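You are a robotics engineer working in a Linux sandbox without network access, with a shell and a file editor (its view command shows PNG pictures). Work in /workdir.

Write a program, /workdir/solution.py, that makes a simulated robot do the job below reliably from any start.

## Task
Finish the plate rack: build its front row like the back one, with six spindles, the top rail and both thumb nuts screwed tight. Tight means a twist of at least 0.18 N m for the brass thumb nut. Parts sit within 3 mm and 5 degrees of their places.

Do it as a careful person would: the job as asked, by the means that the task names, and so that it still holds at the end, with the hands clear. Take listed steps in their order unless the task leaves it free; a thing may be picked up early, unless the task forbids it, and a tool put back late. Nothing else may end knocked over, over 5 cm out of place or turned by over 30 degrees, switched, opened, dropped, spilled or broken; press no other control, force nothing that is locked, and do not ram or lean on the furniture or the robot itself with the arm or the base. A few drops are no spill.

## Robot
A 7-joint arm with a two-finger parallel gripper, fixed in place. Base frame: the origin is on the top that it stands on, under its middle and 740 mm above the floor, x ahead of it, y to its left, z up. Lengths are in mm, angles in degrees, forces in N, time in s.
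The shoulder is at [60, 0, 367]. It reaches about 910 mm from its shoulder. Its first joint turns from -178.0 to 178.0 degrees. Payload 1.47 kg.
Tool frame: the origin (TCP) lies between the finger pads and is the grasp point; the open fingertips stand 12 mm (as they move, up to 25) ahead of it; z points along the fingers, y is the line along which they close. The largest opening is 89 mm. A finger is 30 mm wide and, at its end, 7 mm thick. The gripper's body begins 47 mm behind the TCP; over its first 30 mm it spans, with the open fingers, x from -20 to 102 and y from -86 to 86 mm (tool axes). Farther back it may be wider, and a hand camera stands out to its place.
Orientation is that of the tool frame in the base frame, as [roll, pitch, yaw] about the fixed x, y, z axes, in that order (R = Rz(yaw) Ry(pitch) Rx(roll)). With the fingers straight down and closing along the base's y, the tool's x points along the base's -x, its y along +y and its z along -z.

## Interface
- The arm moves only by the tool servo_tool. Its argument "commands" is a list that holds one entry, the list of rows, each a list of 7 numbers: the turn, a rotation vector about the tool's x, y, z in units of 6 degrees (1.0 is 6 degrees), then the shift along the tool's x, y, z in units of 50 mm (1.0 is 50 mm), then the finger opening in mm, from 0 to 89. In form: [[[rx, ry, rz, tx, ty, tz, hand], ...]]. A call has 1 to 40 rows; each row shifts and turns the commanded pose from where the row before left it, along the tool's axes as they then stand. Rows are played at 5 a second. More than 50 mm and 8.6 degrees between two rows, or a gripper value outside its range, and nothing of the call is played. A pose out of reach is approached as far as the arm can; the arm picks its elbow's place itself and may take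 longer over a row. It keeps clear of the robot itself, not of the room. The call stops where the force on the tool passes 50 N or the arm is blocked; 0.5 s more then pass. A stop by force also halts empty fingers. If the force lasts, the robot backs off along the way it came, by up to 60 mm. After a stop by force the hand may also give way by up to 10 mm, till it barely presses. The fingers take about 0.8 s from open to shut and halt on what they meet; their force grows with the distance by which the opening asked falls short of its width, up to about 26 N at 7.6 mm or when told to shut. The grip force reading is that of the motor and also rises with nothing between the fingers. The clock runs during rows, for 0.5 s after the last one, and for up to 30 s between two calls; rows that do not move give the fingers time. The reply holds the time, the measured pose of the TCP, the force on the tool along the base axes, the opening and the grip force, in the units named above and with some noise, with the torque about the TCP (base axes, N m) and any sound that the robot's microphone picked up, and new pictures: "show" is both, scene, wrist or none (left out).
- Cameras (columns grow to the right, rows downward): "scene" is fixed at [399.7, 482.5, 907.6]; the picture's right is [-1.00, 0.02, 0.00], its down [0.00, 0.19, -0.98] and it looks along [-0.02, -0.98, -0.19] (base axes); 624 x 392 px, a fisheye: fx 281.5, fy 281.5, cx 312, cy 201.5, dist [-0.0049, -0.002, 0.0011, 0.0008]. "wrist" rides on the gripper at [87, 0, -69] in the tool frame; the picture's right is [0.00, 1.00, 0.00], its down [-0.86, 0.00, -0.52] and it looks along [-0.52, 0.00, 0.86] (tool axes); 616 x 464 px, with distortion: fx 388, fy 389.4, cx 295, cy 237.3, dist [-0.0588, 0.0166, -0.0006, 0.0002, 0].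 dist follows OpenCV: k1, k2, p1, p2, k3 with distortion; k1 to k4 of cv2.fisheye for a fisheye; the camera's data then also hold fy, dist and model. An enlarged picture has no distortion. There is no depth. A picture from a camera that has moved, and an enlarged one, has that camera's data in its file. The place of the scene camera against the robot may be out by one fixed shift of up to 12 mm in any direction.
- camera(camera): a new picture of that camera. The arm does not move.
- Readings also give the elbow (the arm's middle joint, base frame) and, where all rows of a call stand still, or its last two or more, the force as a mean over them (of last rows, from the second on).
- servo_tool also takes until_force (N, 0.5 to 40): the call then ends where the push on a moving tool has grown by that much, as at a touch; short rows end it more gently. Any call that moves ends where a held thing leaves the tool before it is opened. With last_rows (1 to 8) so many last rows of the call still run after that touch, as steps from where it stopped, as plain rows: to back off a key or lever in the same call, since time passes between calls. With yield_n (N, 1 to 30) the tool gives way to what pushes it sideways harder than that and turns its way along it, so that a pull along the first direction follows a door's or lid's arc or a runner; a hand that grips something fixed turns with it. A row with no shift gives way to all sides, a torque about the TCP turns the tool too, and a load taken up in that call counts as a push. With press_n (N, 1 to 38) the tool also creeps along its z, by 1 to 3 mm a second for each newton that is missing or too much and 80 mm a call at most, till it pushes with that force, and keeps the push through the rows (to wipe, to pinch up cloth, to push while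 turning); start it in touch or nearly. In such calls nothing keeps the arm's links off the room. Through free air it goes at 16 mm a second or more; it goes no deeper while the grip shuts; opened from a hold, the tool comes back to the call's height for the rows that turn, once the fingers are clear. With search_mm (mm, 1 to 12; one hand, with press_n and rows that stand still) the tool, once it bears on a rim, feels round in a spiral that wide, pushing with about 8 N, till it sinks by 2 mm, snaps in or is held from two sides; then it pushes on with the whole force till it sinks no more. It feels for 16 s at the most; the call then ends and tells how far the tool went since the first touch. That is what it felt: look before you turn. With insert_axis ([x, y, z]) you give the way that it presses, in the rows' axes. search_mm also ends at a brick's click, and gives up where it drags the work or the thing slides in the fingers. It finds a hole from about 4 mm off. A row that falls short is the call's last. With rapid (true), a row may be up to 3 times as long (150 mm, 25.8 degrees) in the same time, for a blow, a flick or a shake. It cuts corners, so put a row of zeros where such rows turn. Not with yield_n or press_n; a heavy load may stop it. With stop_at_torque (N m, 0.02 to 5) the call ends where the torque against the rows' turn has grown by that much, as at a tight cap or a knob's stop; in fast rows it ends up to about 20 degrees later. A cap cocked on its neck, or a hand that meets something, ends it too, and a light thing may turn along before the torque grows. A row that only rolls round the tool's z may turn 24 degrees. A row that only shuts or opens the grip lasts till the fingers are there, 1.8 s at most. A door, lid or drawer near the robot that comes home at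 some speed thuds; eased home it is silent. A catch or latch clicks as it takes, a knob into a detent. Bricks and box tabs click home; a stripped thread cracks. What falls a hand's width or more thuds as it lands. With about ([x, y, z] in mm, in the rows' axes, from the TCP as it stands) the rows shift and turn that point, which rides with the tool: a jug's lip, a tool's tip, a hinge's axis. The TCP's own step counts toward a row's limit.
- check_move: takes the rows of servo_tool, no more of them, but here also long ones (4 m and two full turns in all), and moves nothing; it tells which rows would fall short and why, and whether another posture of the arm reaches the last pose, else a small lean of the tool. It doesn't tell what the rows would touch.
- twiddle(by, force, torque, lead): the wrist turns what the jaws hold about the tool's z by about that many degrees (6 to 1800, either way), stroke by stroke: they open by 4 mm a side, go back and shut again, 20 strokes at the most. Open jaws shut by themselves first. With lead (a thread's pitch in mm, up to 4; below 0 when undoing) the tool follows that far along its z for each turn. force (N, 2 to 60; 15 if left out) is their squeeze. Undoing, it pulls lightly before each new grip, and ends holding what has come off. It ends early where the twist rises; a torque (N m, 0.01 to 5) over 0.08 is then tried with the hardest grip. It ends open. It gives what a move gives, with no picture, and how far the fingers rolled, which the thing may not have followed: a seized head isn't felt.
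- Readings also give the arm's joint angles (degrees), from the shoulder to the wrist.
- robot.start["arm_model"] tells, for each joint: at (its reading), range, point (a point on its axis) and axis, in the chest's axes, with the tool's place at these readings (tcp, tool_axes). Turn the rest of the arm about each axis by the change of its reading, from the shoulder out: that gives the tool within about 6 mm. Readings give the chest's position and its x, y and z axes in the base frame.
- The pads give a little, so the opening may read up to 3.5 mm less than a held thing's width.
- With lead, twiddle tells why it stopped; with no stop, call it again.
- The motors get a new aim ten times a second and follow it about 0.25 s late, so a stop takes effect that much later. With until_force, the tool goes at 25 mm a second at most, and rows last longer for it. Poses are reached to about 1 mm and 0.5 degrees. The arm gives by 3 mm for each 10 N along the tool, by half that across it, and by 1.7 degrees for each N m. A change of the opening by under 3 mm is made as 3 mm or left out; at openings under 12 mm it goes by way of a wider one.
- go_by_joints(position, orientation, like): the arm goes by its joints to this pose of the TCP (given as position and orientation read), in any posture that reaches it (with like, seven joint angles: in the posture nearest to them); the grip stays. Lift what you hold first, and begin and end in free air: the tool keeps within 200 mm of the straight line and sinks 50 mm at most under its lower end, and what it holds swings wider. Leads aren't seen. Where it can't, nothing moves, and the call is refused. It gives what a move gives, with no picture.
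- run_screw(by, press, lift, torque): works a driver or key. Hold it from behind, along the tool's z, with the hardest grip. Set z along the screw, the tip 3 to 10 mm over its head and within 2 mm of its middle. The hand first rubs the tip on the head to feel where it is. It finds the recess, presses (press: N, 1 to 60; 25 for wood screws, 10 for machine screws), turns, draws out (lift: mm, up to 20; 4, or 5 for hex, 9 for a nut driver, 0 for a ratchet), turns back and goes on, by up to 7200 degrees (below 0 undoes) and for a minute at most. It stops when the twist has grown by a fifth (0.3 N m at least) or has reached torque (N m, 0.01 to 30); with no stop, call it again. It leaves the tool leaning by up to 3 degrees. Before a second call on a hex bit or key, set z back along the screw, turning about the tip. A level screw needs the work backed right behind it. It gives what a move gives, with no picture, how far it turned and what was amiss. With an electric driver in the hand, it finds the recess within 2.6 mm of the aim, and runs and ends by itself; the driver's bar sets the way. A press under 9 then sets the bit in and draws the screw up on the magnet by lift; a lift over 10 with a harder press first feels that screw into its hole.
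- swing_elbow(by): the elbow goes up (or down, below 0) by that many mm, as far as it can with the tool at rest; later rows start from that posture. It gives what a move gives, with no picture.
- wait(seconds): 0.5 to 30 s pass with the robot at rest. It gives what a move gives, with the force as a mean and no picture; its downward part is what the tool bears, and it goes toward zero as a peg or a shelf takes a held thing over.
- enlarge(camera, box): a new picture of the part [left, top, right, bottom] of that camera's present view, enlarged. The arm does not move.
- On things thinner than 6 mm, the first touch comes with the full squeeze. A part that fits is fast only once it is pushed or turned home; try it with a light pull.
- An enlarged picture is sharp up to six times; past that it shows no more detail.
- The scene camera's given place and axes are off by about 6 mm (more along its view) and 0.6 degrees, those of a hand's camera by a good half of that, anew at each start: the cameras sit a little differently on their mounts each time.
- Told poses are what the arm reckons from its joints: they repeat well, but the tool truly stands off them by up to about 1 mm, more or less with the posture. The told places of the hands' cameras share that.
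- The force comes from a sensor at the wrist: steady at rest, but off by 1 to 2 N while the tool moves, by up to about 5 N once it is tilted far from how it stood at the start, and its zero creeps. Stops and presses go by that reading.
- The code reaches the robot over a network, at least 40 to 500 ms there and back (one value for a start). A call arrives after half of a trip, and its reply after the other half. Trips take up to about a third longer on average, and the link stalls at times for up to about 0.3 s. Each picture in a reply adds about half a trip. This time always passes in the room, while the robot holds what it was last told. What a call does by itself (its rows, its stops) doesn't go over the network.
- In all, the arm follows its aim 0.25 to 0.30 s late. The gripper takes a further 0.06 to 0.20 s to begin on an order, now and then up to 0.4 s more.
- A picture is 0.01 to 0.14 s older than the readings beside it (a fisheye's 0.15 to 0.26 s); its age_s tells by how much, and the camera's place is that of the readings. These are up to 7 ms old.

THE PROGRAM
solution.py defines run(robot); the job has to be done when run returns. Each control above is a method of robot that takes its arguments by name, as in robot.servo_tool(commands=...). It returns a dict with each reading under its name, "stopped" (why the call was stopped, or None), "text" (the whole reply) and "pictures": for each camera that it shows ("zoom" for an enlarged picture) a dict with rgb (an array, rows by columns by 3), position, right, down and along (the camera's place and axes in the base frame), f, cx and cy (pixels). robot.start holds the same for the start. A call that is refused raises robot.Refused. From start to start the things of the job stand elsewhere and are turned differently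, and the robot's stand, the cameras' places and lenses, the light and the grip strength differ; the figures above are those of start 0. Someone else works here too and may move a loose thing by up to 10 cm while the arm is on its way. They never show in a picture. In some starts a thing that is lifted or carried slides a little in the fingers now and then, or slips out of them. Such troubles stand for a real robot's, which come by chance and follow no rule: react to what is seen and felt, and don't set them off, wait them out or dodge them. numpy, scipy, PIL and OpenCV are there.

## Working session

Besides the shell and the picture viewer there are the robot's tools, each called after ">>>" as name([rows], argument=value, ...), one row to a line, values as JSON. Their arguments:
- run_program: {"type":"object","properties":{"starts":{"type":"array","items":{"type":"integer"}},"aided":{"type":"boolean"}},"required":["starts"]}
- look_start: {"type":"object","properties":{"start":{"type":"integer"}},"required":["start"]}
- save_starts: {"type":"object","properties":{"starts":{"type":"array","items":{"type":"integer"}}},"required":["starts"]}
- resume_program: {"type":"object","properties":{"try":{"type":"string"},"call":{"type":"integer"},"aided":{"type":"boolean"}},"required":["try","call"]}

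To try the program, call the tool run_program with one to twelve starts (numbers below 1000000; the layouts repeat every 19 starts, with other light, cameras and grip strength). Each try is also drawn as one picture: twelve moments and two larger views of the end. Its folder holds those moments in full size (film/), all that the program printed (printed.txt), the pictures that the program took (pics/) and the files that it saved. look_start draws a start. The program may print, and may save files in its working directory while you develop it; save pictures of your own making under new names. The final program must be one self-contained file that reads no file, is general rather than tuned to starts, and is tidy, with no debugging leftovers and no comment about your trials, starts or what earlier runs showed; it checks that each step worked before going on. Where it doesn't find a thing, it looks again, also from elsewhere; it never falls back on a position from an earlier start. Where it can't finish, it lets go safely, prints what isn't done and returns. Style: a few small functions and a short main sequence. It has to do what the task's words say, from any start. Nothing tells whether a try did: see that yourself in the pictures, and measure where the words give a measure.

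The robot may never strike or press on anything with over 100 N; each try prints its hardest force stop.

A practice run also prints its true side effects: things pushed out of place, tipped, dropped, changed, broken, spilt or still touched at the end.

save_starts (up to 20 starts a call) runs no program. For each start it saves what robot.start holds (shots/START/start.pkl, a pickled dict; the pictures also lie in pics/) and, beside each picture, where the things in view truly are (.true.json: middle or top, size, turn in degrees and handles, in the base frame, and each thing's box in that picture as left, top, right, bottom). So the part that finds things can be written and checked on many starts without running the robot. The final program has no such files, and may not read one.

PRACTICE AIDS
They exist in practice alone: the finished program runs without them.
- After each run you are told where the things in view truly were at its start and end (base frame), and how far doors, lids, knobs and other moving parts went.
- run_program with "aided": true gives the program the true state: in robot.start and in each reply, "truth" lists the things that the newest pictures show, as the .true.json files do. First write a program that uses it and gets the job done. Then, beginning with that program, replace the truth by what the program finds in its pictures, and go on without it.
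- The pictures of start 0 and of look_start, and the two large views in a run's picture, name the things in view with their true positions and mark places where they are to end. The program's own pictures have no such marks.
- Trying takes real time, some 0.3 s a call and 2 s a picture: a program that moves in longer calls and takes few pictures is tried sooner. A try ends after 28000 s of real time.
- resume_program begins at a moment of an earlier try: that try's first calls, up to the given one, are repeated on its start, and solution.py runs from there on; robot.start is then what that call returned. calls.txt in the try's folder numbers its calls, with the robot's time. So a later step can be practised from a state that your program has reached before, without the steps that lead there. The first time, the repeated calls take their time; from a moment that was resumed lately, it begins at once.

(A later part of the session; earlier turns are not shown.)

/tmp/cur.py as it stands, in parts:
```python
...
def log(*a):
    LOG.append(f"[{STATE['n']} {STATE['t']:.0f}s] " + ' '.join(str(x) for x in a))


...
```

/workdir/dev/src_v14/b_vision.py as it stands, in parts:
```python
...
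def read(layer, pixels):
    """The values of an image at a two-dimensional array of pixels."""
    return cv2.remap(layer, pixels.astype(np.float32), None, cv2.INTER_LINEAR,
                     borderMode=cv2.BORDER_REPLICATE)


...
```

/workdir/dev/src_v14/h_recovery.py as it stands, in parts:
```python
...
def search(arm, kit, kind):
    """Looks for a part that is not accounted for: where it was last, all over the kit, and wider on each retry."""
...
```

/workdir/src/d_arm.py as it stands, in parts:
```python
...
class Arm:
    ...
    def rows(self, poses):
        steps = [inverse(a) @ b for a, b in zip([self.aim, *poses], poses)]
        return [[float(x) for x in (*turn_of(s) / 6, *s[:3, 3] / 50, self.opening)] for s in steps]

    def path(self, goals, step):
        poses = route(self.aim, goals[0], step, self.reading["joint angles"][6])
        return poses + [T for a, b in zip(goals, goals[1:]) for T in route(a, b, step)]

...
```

>>> run_program(starts=[311,312,313,314,315,316,317,318,319,320,321,322])

```text
start 311: the program ran to its end; ended at 1040 s after 571 calls; force stops 0; side effects: none; picture: runs/086_start311/film.png
truly, at the start (base frame, mm): plate rack middle [360.0, 366.0, 111.0], turned -87.0 degrees; maple spindle middle [273.0, 601.0, 100.0], turned -87.0 degrees; maple spindle middle [342.0, 605.0, 100.0], turned -87.0 degrees; maple spindle middle [412.0, 609.0, 100.0], turned -87.0 degrees; maple spindle middle [297.0, 122.0, 100.0], turned -87.0 degrees; maple spindle middle [367.0, 126.0, 100.0], turned -87.0 degrees; maple spindle middle [437.0, 129.0, 100.0], turned -87.0 degrees; walnut top rail middle [205.0, 358.0, 33.0], turned -87.0 degrees; brass thumb nut middle [198.0, 598.0, 22.0], turned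 -87.0 degrees; brass thumb nut middle [222.0, 118.0, 22.0], turned -87.0 degrees; plate rack kit board middle [325.0, 364.0, 19.0], turned -87.0 degrees
truly, at the end (base frame, mm): plate rack middle [360.0, 365.0, 111.0], turned -87.0 degrees; maple spindle middle [296.0, 425.0, 104.0], turned -118.0 degrees; maple spindle middle [299.0, 383.0, 104.0], turned -102.0 degrees; maple spindle middle [294.0, 467.0, 104.0], turned -102.0 degrees; maple spindle middle [303.0, 300.0, 104.0], turned -73.0 degrees; maple spindle middle [301.0, 341.0, 104.0], turned -57.0 degrees; maple spindle middle [305.0, 258.0, 104.0], turned -56.0 degrees; walnut top rail middle [300.0, 363.0, 183.0], turned -87.0 degrees; brass thumb nut middle [292.0, 509.0, 200.0], turned -119.0 degrees; brass thumb nut middle [307.0, 216.0, 200.0], turned -73.0 degrees; plate rack kit board middle [325.0, 364.0, 19.0], turned -87.0 degrees
Trouble: the spindle does not sit in its place.
Trouble: a spindle leaned in its hole.
Trouble: the thumb nut is not where it was.
The front row is built and both thumb nuts are tight.
end 571 1039.8

start 312: the program ran to its end; ended at 963 s after 467 calls; force stops 0; side effects: none; picture: runs/086_start312/film.png
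truly, at the start (base frame, mm): plate rack middle [350.0, 112.0, 111.0], turned -89.0 degrees; maple spindle middle [272.0, 351.0, 100.0], turned -89.0 degrees; maple spindle middle [342.0, 352.0, 100.0], turned -89.0 degrees; maple spindle middle [412.0, 353.0, 100.0], turned -89.0 degrees; maple spindle middle [279.0, -129.0, 100.0], turned -89.0 degrees; maple spindle middle [349.0, -128.0, 100.0], turned -89.0 degrees; maple spindle middle [419.0, -127.0, 100.0], turned -89.0 degrees; walnut top rail middle [195.0, 109.0, 33.0], turned -89.0 degrees; brass thumb nut middle [182.0, 330.0, 22.0], turned -5.0 degrees; brass thumb nut middle [204.0, -131.0, 22.0], turned -89.0 degrees; plate rack kit board middle [315.0, 111.0, 19.0], turned -89.0 degrees
truly, at the end (base frame, mm): plate rack middle [350.0, 111.0, 111.0], turned -89.0 degrees; maple spindle middle [289.0, 173.0, 104.0], turned -119.0 degrees; maple spindle middle [290.0, 131.0, 104.0], turned -104.0 degrees; maple spindle middle [289.0, 215.0, 104.0], turned -89.0 degrees; maple spindle middle [291.0, 47.0, 104.0], turned -29.0 degrees; maple spindle middle [290.0, 89.0, 104.0], turned -30.0 degrees; maple spindle middle [292.0, 5.0, 104.0], turned -29.0 degrees; walnut top rail middle [290.0, 110.0, 183.0], turned -89.0 degrees; brass thumb nut middle [288.0, 257.0, 200.0], turned -52.0 degrees; brass thumb nut middle [292.0, -37.0, 200.0], turned -63.0 degrees; plate rack kit board middle [315.0, 111.0, 19.0], turned -89.0 degrees
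The front row is built and both thumb nuts are tight.
end 467 963.4

start 313: the program ran to its end; ended at 996 s after 515 calls; force stops 0; side effects: none; picture: runs/086_start313/film.png
truly, at the start (base frame, mm): plate rack middle [430.0, -377.0, 111.0], turned -177.0 degrees; maple spindle middle [666.0, -291.0, 100.0], turned -177.0 degrees; maple spindle middle [670.0, -361.0, 100.0], turned -177.0 degrees; maple spindle middle [673.0, -431.0, 100.0], turned -177.0 degrees; maple spindle middle [187.0, -313.0, 100.0], turned -177.0 degrees; maple spindle middle [190.0, -383.0, 100.0], turned -177.0 degrees; maple spindle middle [193.0, -452.0, 100.0], turned -177.0 degrees; walnut top rail middle [423.0, -222.0, 33.0], turned -177.0 degrees; brass thumb nut middle [660.0, -202.0, 22.0], turned 35.0 degrees; brass thumb nut middle [183.0, -238.0, 22.0], turned -177.0 degrees
truly, at the end (base frame, mm): plate rack middle [430.0, -376.0, 111.0], turned -177.0 degrees; maple spindle middle [490.0, -313.0, 104.0], turned 168.0 degrees; maple spindle middle [448.0, -315.0, 104.0], turned 153.0 degrees; maple spindle middle [532.0, -311.0, 104.0], turned 93.0 degrees; maple spindle middle [364.0, -319.0, 104.0], turned -163.0 degrees; maple spindle middle [406.0, -317.0, 104.0], turned -147.0 degrees; maple spindle middle [322.0, -320.0, 104.0], turned -147.0 degrees; walnut top rail middle [427.0, -315.0, 183.0], turned -177.0 degrees; brass thumb nut middle [574.0, -309.0, 200.0], turned -16.0 degrees; brass thumb nut middle [280.0, -322.0, 200.0], turned -156.0 degrees; plate rack kit board middle [428.0, -342.0, 19.0], turned -177.0 degrees
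Trouble: the fingers are empty.
The front row is built and both thumb nuts are tight.
end 515 995.8

start 314: the program ran to its end; ended at 1074 s after 510 calls; force stops 0; side effects: none; picture: runs/086_start314/film.png
truly, at the start (base frame, mm): plate rack middle [338.0, 428.0, 111.0], turned -87.0 degrees; maple spindle middle [251.0, 664.0, 100.0], turned -87.0 degrees; maple spindle middle [321.0, 667.0, 100.0], turned -87.0 degrees; maple spindle middle [391.0, 670.0, 100.0], turned -87.0 degrees; maple spindle middle [274.0, 184.0, 100.0], turned -87.0 degrees; maple spindle middle [344.0, 188.0, 100.0], turned -87.0 degrees; maple spindle middle [414.0, 191.0, 100.0], turned -87.0 degrees; walnut top rail middle [183.0, 420.0, 33.0], turned -87.0 degrees; brass thumb nut middle [186.0, 665.0, 22.0], turned -60.0 degrees; brass thumb nut middle [200.0, 181.0, 22.0], turned -87.0 degrees; plate rack kit board middle [303.0, 426.0, 19.0], turned -87.0 degrees
truly, at the end (base frame, mm): plate rack middle [337.0, 427.0, 111.0], turned -87.0 degrees; maple spindle middle [274.0, 487.0, 104.0], turned -120.0 degrees; maple spindle middle [276.0, 445.0, 104.0], turned -117.0 degrees; maple spindle middle [272.0, 529.0, 104.0], turned -119.0 degrees; maple spindle middle [280.0, 361.0, 104.0], turned -87.0 degrees; maple spindle middle [278.0, 403.0, 104.0], turned -72.0 degrees; maple spindle middle [282.0, 319.0, 104.0], turned -73.0 degrees; walnut top rail middle [277.0, 425.0, 183.0], turned -87.0 degrees; brass thumb nut middle [270.0, 571.0, 200.0], turned -78.0 degrees; brass thumb nut middle [285.0, 277.0, 200.0], turned -46.0 degrees; plate rack kit board middle [303.0, 426.0, 19.0], turned -87.0 degrees
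Trouble: the fingers are empty.
The front row is built and both thumb nuts are tight.
end 510 1073.4

start 315: the program ran to its end; ended at 909 s after 471 calls; force stops 0; side effects: none; picture: runs/086_start315/film.png
truly, at the start (base frame, mm): plate rack middle [427.0, -369.0, 111.0], turned 178.0 degrees; maple spindle middle [664.0, -275.0, 100.0], turned -178.0 degrees; maple spindle middle [667.0, -345.0, 100.0], turned -178.0 degrees; maple spindle middle [669.0, -415.0, 100.0], turned -178.0 degrees; maple spindle middle [184.0, -291.0, 100.0], turned -178.0 degrees; maple spindle middle [187.0, -361.0, 100.0], turned -178.0 degrees; maple spindle middle [189.0, -431.0, 100.0], turned -178.0 degrees; walnut top rail middle [422.0, -203.0, 33.0], turned -178.0 degrees; brass thumb nut middle [662.0, -200.0, 22.0], turned -178.0 degrees; brass thumb nut middle [182.0, -216.0, 22.0], turned -178.0 degrees; plate rack kit board middle [426.0, -323.0, 19.0], turned -178.0 degrees
truly, at the end (base frame, mm): plate rack middle [426.0, -369.0, 111.0], turned 178.0 degrees; maple spindle middle [533.0, -312.0, 104.0], turned 164.0 degrees; maple spindle middle [491.0, -311.0, 104.0], turned 164.0 degrees; maple spindle middle [449.0, -309.0, 104.0], turned 149.0 degrees; maple spindle middle [365.0, -307.0, 104.0], turned -167.0 degrees; maple spindle middle [407.0, -308.0, 104.0], turned -151.0 degrees; maple spindle middle [323.0, -306.0, 104.0], turned -151.0 degrees; walnut top rail middle [429.0, -309.0, 183.0], turned 178.0 degrees; brass thumb nut middle [575.0, -313.0, 200.0], turned 162.0 degrees; brass thumb nut middle [281.0, -304.0, 200.0], turned -155.0 degrees; plate rack kit board middle [426.0, -323.0, 19.0], turned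 -178.0 degrees
The front row is built and both thumb nuts are tight.
end 471 908.5

start 316: the program ran to its end; ended at 984 s after 452 calls; force stops 0; side effects: none; picture: runs/086_start316/film.png
truly, at the start (base frame, mm): plate rack middle [582.0, 87.0, 231.0], turned 87.0 degrees; maple spindle middle [644.0, -157.0, 220.0], turned 87.0 degrees; maple spindle middle [574.0, -153.0, 220.0], turned 87.0 degrees; maple spindle middle [504.0, -149.0, 220.0], turned 87.0 degrees; maple spindle middle [669.0, 323.0, 220.0], turned 87.0 degrees; maple spindle middle [599.0, 326.0, 220.0], turned 87.0 degrees; maple spindle middle [529.0, 330.0, 220.0], turned 87.0 degrees; walnut top rail middle [737.0, 79.0, 153.0], turned 87.0 degrees; brass thumb nut middle [710.0, -177.0, 142.0], turned 154.0 degrees; plate rack kit board middle [617.0, 85.0, 139.0], turned 87.0 degrees
truly, at the end (base frame, mm): plate rack middle [581.0, 87.0, 231.0], turned 87.0 degrees; maple spindle middle [638.0, 21.0, 224.0], turned 131.0 degrees; maple spindle middle [640.0, 62.0, 224.0], turned 131.0 degrees; maple spindle middle [636.0, -21.0, 224.0], turned 72.0 degrees; maple spindle middle [645.0, 146.0, 224.0], turned 87.0 degrees; maple spindle middle [642.0, 104.0, 224.0], turned 86.0 degrees; maple spindle middle [647.0, 188.0, 224.0], turned 72.0 degrees; walnut top rail middle [641.0, 83.0, 303.0], turned 87.0 degrees; brass thumb nut middle [633.0, -63.0, 320.0], turned 146.0 degrees; brass thumb nut middle [649.0, 230.0, 320.0], turned 94.0 degrees; plate rack kit board middle [617.0, 85.0, 139.0], turned 87.0 degrees
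The front row is built and both thumb nuts are tight.
end 452 983.7

start 317: the program ran to its end; ended at 958 s after 465 calls; force stops 0; side effects: none; picture: runs/086_start317/film.png
truly, at the start (base frame, mm): plate rack middle [589.0, 2.0, 111.0], turned -134.0 degrees; maple spindle middle [701.0, 227.0, 100.0], turned -134.0 degrees; maple spindle middle [751.0, 179.0, 100.0], turned -134.0 degrees; maple spindle middle [802.0, 130.0, 100.0], turned -134.0 degrees; maple spindle middle [369.0, -120.0, 100.0], turned -134.0 degrees; maple spindle middle [419.0, -168.0, 100.0], turned -134.0 degrees; maple spindle middle [470.0, -217.0, 100.0], turned -134.0 degrees; walnut top rail middle [477.0, 109.0, 33.0], turned -134.0 degrees; brass thumb nut middle [629.0, 288.0, 22.0], turned 123.0 degrees; brass thumb nut middle [315.0, -68.0, 22.0], turned -134.0 degrees; plate rack kit board middle [564.0, 26.0, 19.0], turned -134.0 degrees
truly, at the end (base frame, mm): plate rack middle [589.0, 2.0, 111.0], turned -134.0 degrees; maple spindle middle [589.0, 89.0, 104.0], turned -148.0 degrees; maple spindle middle [560.0, 58.0, 104.0], turned -164.0 degrees; maple spindle middle [618.0, 119.0, 104.0], turned 122.0 degrees; maple spindle middle [502.0, -2.0, 104.0], turned -119.0 degrees; maple spindle middle [531.0, 28.0, 104.0], turned -104.0 degrees; maple spindle middle [473.0, -33.0, 104.0], turned -103.0 degrees; walnut top rail middle [546.0, 43.0, 183.0], turned -134.0 degrees; brass thumb nut middle [647.0, 149.0, 200.0], turned 104.0 degrees; brass thumb nut middle [444.0, -63.0, 200.0], turned -121.0 degrees; plate rack kit board middle [564.0, 26.0, 19.0], turned -134.0 degrees
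The front row is built and both thumb nuts are tight.
end 465 957.5

start 318: the program ran to its end; ended at 960 s after 492 calls; force stops 0; side effects: none; picture: runs/086_start318/film.png
truly, at the start (base frame, mm): plate rack middle [467.0, -317.0, 111.0], turned -179.0 degrees; maple spindle middle [707.0, -240.0, 100.0], turned -179.0 degrees; maple spindle middle [707.0, -310.0, 100.0], turned -179.0 degrees; maple spindle middle [708.0, -379.0, 100.0], turned -179.0 degrees; maple spindle middle [227.0, -245.0, 100.0], turned -179.0 degrees; maple spindle middle [227.0, -315.0, 100.0], turned -179.0 degrees; maple spindle middle [228.0, -385.0, 100.0], turned -179.0 degrees; walnut top rail middle [466.0, -162.0, 33.0], turned -179.0 degrees; brass thumb nut middle [724.0, -155.0, 22.0], turned -76.0 degrees; brass thumb nut middle [226.0, -170.0, 22.0], turned -179.0 degrees
truly, at the end (base frame, mm): plate rack middle [466.0, -316.0, 111.0], turned -179.0 degrees; maple spindle middle [529.0, -255.0, 104.0], turned 150.0 degrees; maple spindle middle [487.0, -256.0, 104.0], turned 151.0 degrees; maple spindle middle [571.0, -255.0, 104.0], turned 150.0 degrees; maple spindle middle [403.0, -257.0, 104.0], turned -165.0 degrees; maple spindle middle [445.0, -256.0, 104.0], turned -165.0 degrees; maple spindle middle [361.0, -257.0, 104.0], turned -165.0 degrees; walnut top rail middle [466.0, -256.0, 183.0], turned -179.0 degrees; brass thumb nut middle [612.0, -255.0, 200.0], turned -94.0 degrees; brass thumb nut middle [319.0, -258.0, 200.0], turned -153.0 degrees; plate rack kit board middle [467.0, -282.0, 19.0], turned -179.0 degrees
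The front row is built and both thumb nuts are tight.
end 492 959.9

start 319: the program ran to its end; ended at 972 s after 445 calls; force stops 0; side effects: none; picture: runs/086_start319/film.png
truly, at the start (base frame, mm): plate rack middle [585.0, 88.0, 231.0], turned 87.0 degrees; maple spindle middle [646.0, -156.0, 220.0], turned 87.0 degrees; maple spindle middle [576.0, -152.0, 220.0], turned 87.0 degrees; maple spindle middle [506.0, -148.0, 220.0], turned 87.0 degrees; maple spindle middle [674.0, 323.0, 220.0], turned 87.0 degrees; maple spindle middle [604.0, 327.0, 220.0], turned 87.0 degrees; maple spindle middle [534.0, 331.0, 220.0], turned 87.0 degrees; walnut top rail middle [740.0, 79.0, 153.0], turned 87.0 degrees; brass thumb nut middle [749.0, 319.0, 142.0], turned 87.0 degrees
truly, at the end (base frame, mm): plate rack middle [585.0, 88.0, 231.0], turned 86.0 degrees; maple spindle middle [641.0, 21.0, 224.0], turned 132.0 degrees; maple spindle middle [644.0, 63.0, 224.0], turned 131.0 degrees; maple spindle middle [639.0, -21.0, 224.0], turned 71.0 degrees; maple spindle middle [649.0, 147.0, 224.0], turned 86.0 degrees; maple spindle middle [647.0, 105.0, 224.0], turned 86.0 degrees; maple spindle middle [652.0, 189.0, 224.0], turned 72.0 degrees; walnut top rail middle [645.0, 84.0, 303.0], turned 86.0 degrees; brass thumb nut middle [636.0, -63.0, 320.0], turned 79.0 degrees; brass thumb nut middle [654.0, 231.0, 320.0], turned 96.0 degrees; plate rack kit board middle [620.0, 86.0, 139.0], turned 87.0 degrees
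The front row is built and both thumb nuts are tight.
end 445 971.4

start 320: the program ran to its end; ended at 2146 s after 1098 calls; force stops 0; side effects: none; picture: runs/086_start320/film.png
truly, at the start (base frame, mm): plate rack middle [550.0, 68.0, 111.0], turned -135.0 degrees; maple spindle middle [665.0, 292.0, 100.0], turned -135.0 degrees; maple spindle middle [714.0, 243.0, 100.0], turned -135.0 degrees; maple spindle middle [764.0, 194.0, 100.0], turned -135.0 degrees; maple spindle middle [328.0, -50.0, 100.0], turned -135.0 degrees; maple spindle middle [378.0, -99.0, 100.0], turned -135.0 degrees; maple spindle middle [427.0, -148.0, 100.0], turned -135.0 degrees; walnut top rail middle [439.0, 177.0, 33.0], turned -135.0 degrees; brass thumb nut middle [611.0, 345.0, 22.0], turned -135.0 degrees; brass thumb nut middle [274.0, 3.0, 22.0], turned -135.0 degrees
truly, at the end (base frame, mm): plate rack middle [549.0, 68.0, 111.0], turned -134.0 degrees; maple spindle middle [550.0, 155.0, 104.0], turned -165.0 degrees; maple spindle middle [520.0, 125.0, 104.0], turned -164.0 degrees; maple spindle middle [579.0, 185.0, 104.0], turned -149.0 degrees; maple spindle middle [462.0, 65.0, 104.0], turned -120.0 degrees; maple spindle middle [491.0, 96.0, 104.0], turned -121.0 degrees; maple spindle middle [432.0, 35.0, 104.0], turned -120.0 degrees; walnut top rail middle [506.0, 111.0, 183.0], turned -135.0 degrees; brass thumb nut middle [609.0, 215.0, 200.0], turned -150.0 degrees; brass thumb nut middle [403.0, 5.0, 200.0], turned -12.0 degrees; plate rack kit board middle [525.0, 93.0, 19.0], turned -135.0 degrees
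Trouble: the fingers are empty.
Trouble: the fingers are empty.
Trouble: the fingers are empty.
Trouble: the fingers are empty.
Trouble: the fingers are empty.
Trouble: the fingers are empty.
Trouble: the fingers are empty.
Trouble: the fingers are empty.
The front row is built and both thumb nuts are tight.
end 1098 2145.5

start 321: the program ran to its end; ended at 927 s after 447 calls; force stops 0; side effects: none; picture: runs/086_start321/film.png
truly, at the start (base frame, mm): plate rack middle [414.0, 417.0, 111.0], turned -89.0 degrees; maple spindle middle [335.0, 656.0, 100.0], turned -89.0 degrees; maple spindle middle [405.0, 657.0, 100.0], turned -89.0 degrees; maple spindle middle [475.0, 658.0, 100.0], turned -89.0 degrees; maple spindle middle [343.0, 176.0, 100.0], turned -89.0 degrees; maple spindle middle [413.0, 177.0, 100.0], turned -89.0 degrees; maple spindle middle [483.0, 178.0, 100.0], turned -89.0 degrees; walnut top rail middle [259.0, 415.0, 33.0], turned -89.0 degrees; brass thumb nut middle [276.0, 636.0, 22.0], turned 37.0 degrees; brass thumb nut middle [268.0, 175.0, 22.0], turned -89.0 degrees; plate rack kit board middle [379.0, 417.0, 19.0], turned -89.0 degrees
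truly, at the end (base frame, mm): plate rack middle [413.0, 417.0, 111.0], turned -89.0 degrees; maple spindle middle [352.0, 480.0, 104.0], turned -104.0 degrees; maple spindle middle [353.0, 437.0, 104.0], turned -13.0 degrees; maple spindle middle [352.0, 522.0, 104.0], turned -119.0 degrees; maple spindle middle [354.0, 354.0, 104.0], turned -75.0 degrees; maple spindle middle [353.0, 395.0, 104.0], turned -75.0 degrees; maple spindle middle [354.0, 311.0, 104.0], turned -59.0 degrees; walnut top rail middle [353.0, 417.0, 183.0], turned -89.0 degrees; brass thumb nut middle [351.0, 563.0, 200.0], turned 20.0 degrees; brass thumb nut middle [355.0, 269.0, 200.0], turned -90.0 degrees; plate rack kit board middle [379.0, 417.0, 19.0], turned -89.0 degrees
The front row is built and both thumb nuts are tight.
end 447 926.7

start 322: the program ran to its end; ended at 1012 s after 458 calls; force stops 0; side effects: none; picture: runs/086_start322/film.png
truly, at the start (base frame, mm): plate rack middle [344.0, 158.0, 111.0], turned -89.0 degrees; maple spindle middle [267.0, 397.0, 100.0], turned -89.0 degrees; maple spindle middle [337.0, 398.0, 100.0], turned -89.0 degrees; maple spindle middle [407.0, 399.0, 100.0], turned -89.0 degrees; maple spindle middle [271.0, -83.0, 100.0], turned -89.0 degrees; maple spindle middle [341.0, -82.0, 100.0], turned -89.0 degrees; maple spindle middle [411.0, -81.0, 100.0], turned -89.0 degrees; walnut top rail middle [189.0, 157.0, 33.0], turned -89.0 degrees; brass thumb nut middle [198.0, 412.0, 22.0], turned 54.0 degrees; brass thumb nut middle [196.0, -83.0, 22.0], turned -89.0 degrees; plate rack kit board middle [309.0, 158.0, 19.0], turned -89.0 degrees; cup hinge middle [520.0, 535.0, 22.0], turned -95.0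 degrees; cup hinge middle [570.0, 533.0, 22.0], turned -88.0 degrees; cup hinge middle [622.0, 537.0, 22.0], turned -87.0 degrees; cup hinge middle [517.0, 608.0, 22.0], turned -92.0 degrees
truly, at the end (base frame, mm): plate rack middle [343.0, 158.0, 111.0], turned -90.0 degrees; maple spindle middle [283.0, 220.0, 104.0], turned -102.0 degrees; maple spindle middle [283.0, 178.0, 104.0], turned -104.0 degrees; maple spindle middle [283.0, 262.0, 104.0], turned -90.0 degrees; maple spindle middle [284.0, 94.0, 104.0], turned -45.0 degrees; maple spindle middle [283.0, 136.0, 104.0], turned -45.0 degrees; maple spindle middle [284.0, 52.0, 104.0], turned -30.0 degrees; walnut top rail middle [283.0, 157.0, 183.0], turned -90.0 degrees; brass thumb nut middle [282.0, 304.0, 200.0], turned 36.0 degrees; brass thumb nut middle [284.0, 10.0, 200.0], turned -65.0 degrees; plate rack kit board middle [309.0, 158.0, 19.0], turned -89.0 degrees
The front row is built and both thumb nuts are tight.
end 458 1011.6
```

```bash
cd /workdir; grep -E "TROUBLE|left the tool|heard|option|regrasp [0-9]|fallen|hover (thumb|top)" runs/086_start320/log.txt | cut -c1-230 | tail -n +7
```

```text
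[323 389s] option top rail 0 0.37 margin 4 r 423.0 lean -12.0 roll -0.0 at [ 0.  0. -4.] span 403.0 [ -7.  34. -13.]
[327 400s] hover top rail 0.76 [ 0.3 -0.2 -0. ]
[349 436s] option thumb nut 0 0.15 margin 4 r 650.0 lean 0.0 roll -0.0 at [ 0. -0.  2.] span 579.0 [-0. 45. 13.]
[352 447s] hover thumb nut 0.86 [ 0.4 -0.3 -0. ]
[434 706s] option thumb nut 0 0.35 margin 4 r 222.0 lean -24.0 roll -0.0 at [ 0. -0.  8.] span 251.0 [27. 29.  7.]
[437 718s] hover thumb nut 0.87 [ 1.4 -0.5 -0. ]
[441 725s]   ! servo_tool ['play', 'move', 'lift'] stopped in row 6: the held thing left the tool; the commanded pose is now the measured one {} [282.7, -5.1, 104.7] 0.0 
[441 725s] TROUBLE the fingers are empty [ 239. -139.   90.] []
[476 771s] fallen thumb nut 0.89 1.52 tilt 0.0 
[479 778s] option thumb nut 0 0.36 margin 4 r 222.0 lean -24.0 roll -0.0 at [-0. -0.  8.] span 249.0 [-30.  29.  -7.]
[482 780s] option thumb nut 0 0.36 margin 4 r 222.0 lean -24.0 roll -0.0 at [-0. -0.  8.] span 249.0 [-30.  29.  -7.]
[485 793s] hover thumb nut 0.88 [ 0.6 -0.1 -0. ]
[490 804s]   ! servo_tool ['play', 'move', 'put_on_top'] stopped in row 9: the held thing left the tool; the commanded pose is now the measured one {'heard': 'thud'} [365.5, 36.2, 260.0] 0.0 
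[490 804s] TROUBLE the fingers are empty [ 151. -109.  245.] []
[526 849s] fallen thumb nut 0.73 1.36 tilt 180.0 
[527 856s] regrasp options 278 826
[530 856s] regrasp 8.4 step [ 0.  0. 20.] leans [-45, 25] roll -0.0 tip at [10.3  0.   3.6] rest [-237.9  -83.6   39.6] 110 [-24.  58.  -8.] [-41.  35.  94.]
[577 967s] fallen thumb nut 0.58 1.06 tilt 111.3 
[578 974s] regrasp options 325 168
[581 974s] regrasp 13.6 step [ 0.  0. 20.] leans [0, -51] roll 0.0 tip at [-2.  0. 22.] rest [ 192.9 -156.5    7.8] 60 [   0.   52. -123.] [-49.  55.  -5.]
[591 1017s]   ! servo_tool ['play', 'move', 'set_down'] stopped in row 4: the held thing left the tool; the commanded pose is now the measured one {} [672.4, 285.1, 149.6] 0.0 
[591 1017s] TROUBLE the fingers are empty [-242.  -65.  135.] []
[628 1066s] fallen thumb nut 0.77 1.3 tilt 66.4 
[629 1074s] regrasp options 30 90
[632 1074s] regrasp 3.9 step [ 0.  0. 20.] leans [60, -6] roll 14.0 tip at [9.4 0.  3.5] rest [-200.7 -149.1    0. ] 0 [-68.  70. 113.] [ 0. 51.  1.]
[641 1116s]   ! servo_tool ['play', 'move', 'set_down'] stopped in row 37: the held thing left the tool; the commanded pose is now the measured on {'heard': 'thud'} [595.3, 321.6, 151.2] 0.0 
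[641 1116s] TROUBLE the fingers are empty [-213. -145.  136.] []
[676 1161s] fallen thumb nut 0.65 1.21 tilt 180.0 
[677 1169s] regrasp options 293 879
[680 1169s] regrasp 8.5 step [ 0.  0. 20.] leans [45, -35] roll 0.0 tip at [-10.3   0.    3.6] rest [246.8   2.   37.8] 100 [-45.  69. 137.] [39. 48. 20.]
[731 1284s] fallen thumb nut 0.74 1.18 tilt 103.7 
[732 1292s] regrasp options 325 117
[735 1292s] regrasp 13.4 step [ 0.  0. 20.] leans [0, -44] roll 5.0 tip at [-4.8 -2.7 22. ] rest [ 132.8 -156.4    7.8] 60 [-5. 18. 77.] [-47.  51. -11.]
[745 1338s]   ! servo_tool ['play', 'move', 'set_down']  {'heard': 'thud'} [344.5, 78.2, 290.4] 19.1 
[746 1338s]   ! servo_tool ['play', 'move', 'set_down'] stopped in row 1: the held thing left the tool; the commanded pose is now the measured one {} [344.5, 78.3, 289.3] 0.0 
[746 1338s] TROUBLE the fingers are empty [ 136. -153.  274.] []
[780 1383s] fallen thumb nut 0.7 1.23 tilt 180.0 
[781 1390s] regrasp options 117 351
[784 1390s] regrasp 12.5 step [ 0.  0. 20.] leans [-30, 40] roll 0.0 tip at [10.9 -0.   6.4] rest [-235.   -82.4   39.6] 110 [74. 31. 10.] [-84.  28. 121.]
[835 1497s] fallen thumb nut 0.61 1.11 tilt 109.1 
[836 1505s] regrasp options 333 190
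[839 1505s] regrasp 13.3 step [ 0.  0. 20.] leans [0, 50] roll 4.0 tip at [ 4.   1.4 22.6] rest [-245.7 -156.9    7.8] 60 [-4. 59. 41.] [-92.  39. 136.]
[848 1543s]   ! servo_tool ['play', 'move', 'set_down'] stopped in row 5: the held thing left the tool; the commanded pose is now the measured one {} [674.4, 288.5, 152.7] 0.0 
[848 1543s] TROUBLE the fingers are empty [-245.  -66.  138.] []
[885 1590s] fallen thumb nut 0.75 1.21 tilt 89.9 
[886 1598s] regrasp options 372 452
[889 1598s] regrasp 11.6 step [ 0.  0. 20.] leans [0, 40] roll -5.0 tip at [ 4.4 -0.8 20.5] rest [-246.4 -156.     6.3] 50 [ 5. 45. 44.] [-78.  32. 121.]
[898 1642s]   ! servo_tool ['play', 'move', 'set_down'] stopped in row 25: the held thing left the tool; the commanded pose is now the measured on {'heard': 'thud'} [614.7, 350.5, 179.7] 0.0 
[898 1642s] TROUBLE the fingers are empty [-247. -152.  165.] []
[938 1692s] fallen thumb nut 0.68 1.39 tilt 180.0 
[939 1700s] regrasp options 330 990
[942 1700s] regrasp 8.6 step [ 0.  0. 20.] leans [45, -35] roll -0.0 tip at [-10.3  -0.    3.6] rest [246.9   2.4  37.8] 100 [-67.  48. 126.] [39. 48. 20.]
[953 1752s]   ! servo_tool ['play', 'move', 'set_down'] stopped in row 10: the held thing left the tool; the commanded pose is now the measured on {'heard': 'thud'} [606.9, 374.9, 245.6] 0.0 
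[953 1752s] TROUBLE the fingers are empty [-260. -175.  231.] []
[990 1799s] fallen thumb nut 0.64 1.28 tilt 88.7 
[991 1807s] regrasp options 238 714
[994 1807s] regrasp 7.3 step [ 0.  0. 20.] leans [15, -47] roll 0.0 tip at [-8.6 -0.  18.4] rest [-197.2 -152.4    3.6] 27 [  6.  21. -13.] [-118.   29.  -33.]
[1044 1919s] fallen thumb nut 0.81 1.48 tilt 0.0 
[1047 1926s] option thumb nut 0 0.06 margin 4 r 607.0 lean 0.0 roll -0.0 at [-0.  0.  2.] span 537.0 [  0.  38. -14.]
[1050 1928s] option thumb nut 0 0.06 margin 4 r 607.0 lean 0.0 roll -0.0 at [-0.  0.  2.] span 537.0 [  0.  38. -14.]
[1053 1940s] hover thumb nut 0.9 [ 0.7  0.  -0. ]
```

```bash
cd /workdir; for r in 311 313 314; do echo == $r; grep -E -B2 -A8 "TROUBLE" runs/086_start$r/log.txt | grep -v recheck | cut -c1-220; done
```

```text
== 311
[296 347s] lowered spindle True -0.3 [0.2, 0.7, 0.5]
[299 350s] confirm spindle 0.75 [3.6 3.7 0.1] 
[299 350s] TROUBLE the spindle does not sit in its place [108. -63. 227.] []
[319 370s] standing 0.54 [ 4.1  3.8 -0.1] 
[341 395s] standing 0.62 [-0.  0.  0.] 
[341 395s] standing 0.65 [-0.3 -0.2  0. ] 
[341 395s] standing 0.63 [-0.3 -0.3  0. ] 
--
[341 395s] standing 0.6 [ 4.   3.9 -0.1] 
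[344 399s] option spindle 0 10.1 margin 4 r 353.0 lean 0.0 roll 0.0 at [  4.  -0. 131.] span 282.0 [ -0.  34. -47.]
[352 416s] TROUBLE a spindle leaned in its hole [109. -60. 161.] []
[377 442s] standing 0.62 [-0.2  0.3  0. ] 
[377 442s] standing 0.65 [-0.6  0.   0. ] 
[377 442s] standing 0.63 [-0.4 -0.   0. ] 
[377 442s] standing 0.6 [-0.6  0.2  0. ] 
--
[414 497s] option thumb nut 0 0.14 margin 4 r 618.0 lean -12.0 roll -0.0 at [0. 0. 5.] span 588.0 [ 8. 58. 32.]
[417 508s] hover thumb nut 0.02 [ 0.3 -0.3 -0. ]
[417 508s] TROUBLE the thumb nut is not where it was [-243. -146.   90.] []
[439 533s] search thumb nut [-240. -150.    0.] 4 [[-168.0, -141.0, 17.0], [-166.0, -141.0, 9.0], [-163.0, -141.0, 2.0], [-169.0, -141.0, 25.0]]
[451 550s] fallen thumb nut 0.79 1.37 tilt 0.0 
[451 550s]   supported True
[454 557s] option thumb nut 0 0.12 margin 4 r 550.0 lean -12.0 roll -0.0 at [ 0. -0.  5.] span 525.0 [ -8.  48. -23.]
== 313
[356 458s] option thumb nut 0 0.13 margin 4 r 637.0 lean -12.0 roll -0.0 at [0. 0. 5.] span 610.0 [ 7. 63. 28.]
[359 468s] hover thumb nut 0.94 [ 0.1 -0.4  0. ]
[366 480s] TROUBLE the fingers are empty [-240. -160.   31.] []
[391 510s] search thumb nut [-240. -160.    0.] 4 [[-270.0, -122.0, 9.0], [-272.0, -124.0, 17.0], [-270.0, -122.0, 2.0], [-272.0, -124.0, 25.0]]
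[404 529s] fallen thumb nut 0.82 1.49 tilt 0.0 
[404 529s]   supported True
[407 536s] option thumb nut 0 2.02 margin 4 r 679.0 lean 0.0 roll -0.0 at [0. 0. 2.] span 608.0 [  0.  51. -36.]
== 314
[407 757s] hover thumb nut 0.9 [-0.9  0.   0. ]
[414 770s]   ! servo_tool ['play', 'move', 'lift'] stopped in row 6: the held thing left the tool; the commanded pose is now the measured one {} [208.2, 181.1, 105.3] 0.0 
[414 770s] TROUBLE the fingers are empty [ 239. -141.   92.] []
[436 798s] search thumb nut [ 240. -141.    0.] 4 [[242.0, -149.0, 17.0], [244.0, -150.0, 9.0], [244.0, -150.0, 2.0], [241.0, -149.0, 25.0]]
[448 818s] fallen thumb nut 0.85 1.48 tilt 0.0 
[448 818s]   supported True
[451 826s] option thumb nut 0 0.38 margin 4 r 231.0 lean -24.0 roll -0.0 at [-0.  0.  8.] span 244.0 [48. 27.  9.]
```

```bash
cd /workdir; cat > dev/t142.py <<'E'
import glob,re,os,collections
tot=collections.Counter(); n=0; rows=[]
for d in sorted(glob.glob('runs/0[3-9]*')):
    if not os.path.exists(d+'/log.txt'): continue
    L=open(d+'/log.txt').read().split('\n')
    if any(' DROP ' in l for l in L) or not any('calib' in l for l in L): continue
    n+=1; kind=None; how=None
    for l in L:
        m=re.search(r'hover (spindle|top rail|thumb nut)',l)
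        if m: kind,how=m[1],'take'
        if re.search(r'\] regrasp [\d.]',l): how='regrasp'
        m2=re.search(r'fallen (spindle|top rail|thumb nut)',l)
        if m2: kind=m2[1]
        if m or re.search(r'\] regrasp [\d.]',l): tot[kind,how,'n']+=1
        if 'TROUBLE the fingers are empty' in l:
            tot[kind,how,'drop']+=1
            if kind=='spindle': rows.append(d[5:]+' '+l[:150])
print(n); [print(k,v) for k,v in sorted(tot.items())]; print('\n'.join(rows))
E
python dev/t142.py
```

```text
114
('spindle', 'regrasp', 'n') 2
('spindle', 'take', 'drop') 3
('spindle', 'take', 'n') 681
('thumb nut', 'regrasp', 'drop') 8
('thumb nut', 'regrasp', 'n') 18
('thumb nut', 'take', 'drop') 25
('thumb nut', 'take', 'n') 231
('top rail', 'regrasp', 'n') 25
('top rail', 'take', 'drop') 2
('top rail', 'take', 'n') 109
030_start46 [53 92s] TROUBLE the fingers are empty [-157.    1.  204.] [('spindle', [-212.0, 1.0, 97.0], -9, 21), ('rail', [-0.0, -155.0, 19.0], 0, 0), ('nut', [-
045_start147 [376 639s] TROUBLE the fingers are empty [ 91. -73. 162.] [('spindle', [155.0, -25.0, 28.0], 123, 90), ('rail', [-1.0, -155.0, 19.0], 0, 0), ('nut', [
046_start157 [84 117s] TROUBLE the fingers are empty [-191.   -2.  194.] [('spindle', [-157.0, 25.0, 71.0], -25, 38), ('rail', [-0.0, -154.0, 19.0], 0, 0), ('nut',
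```

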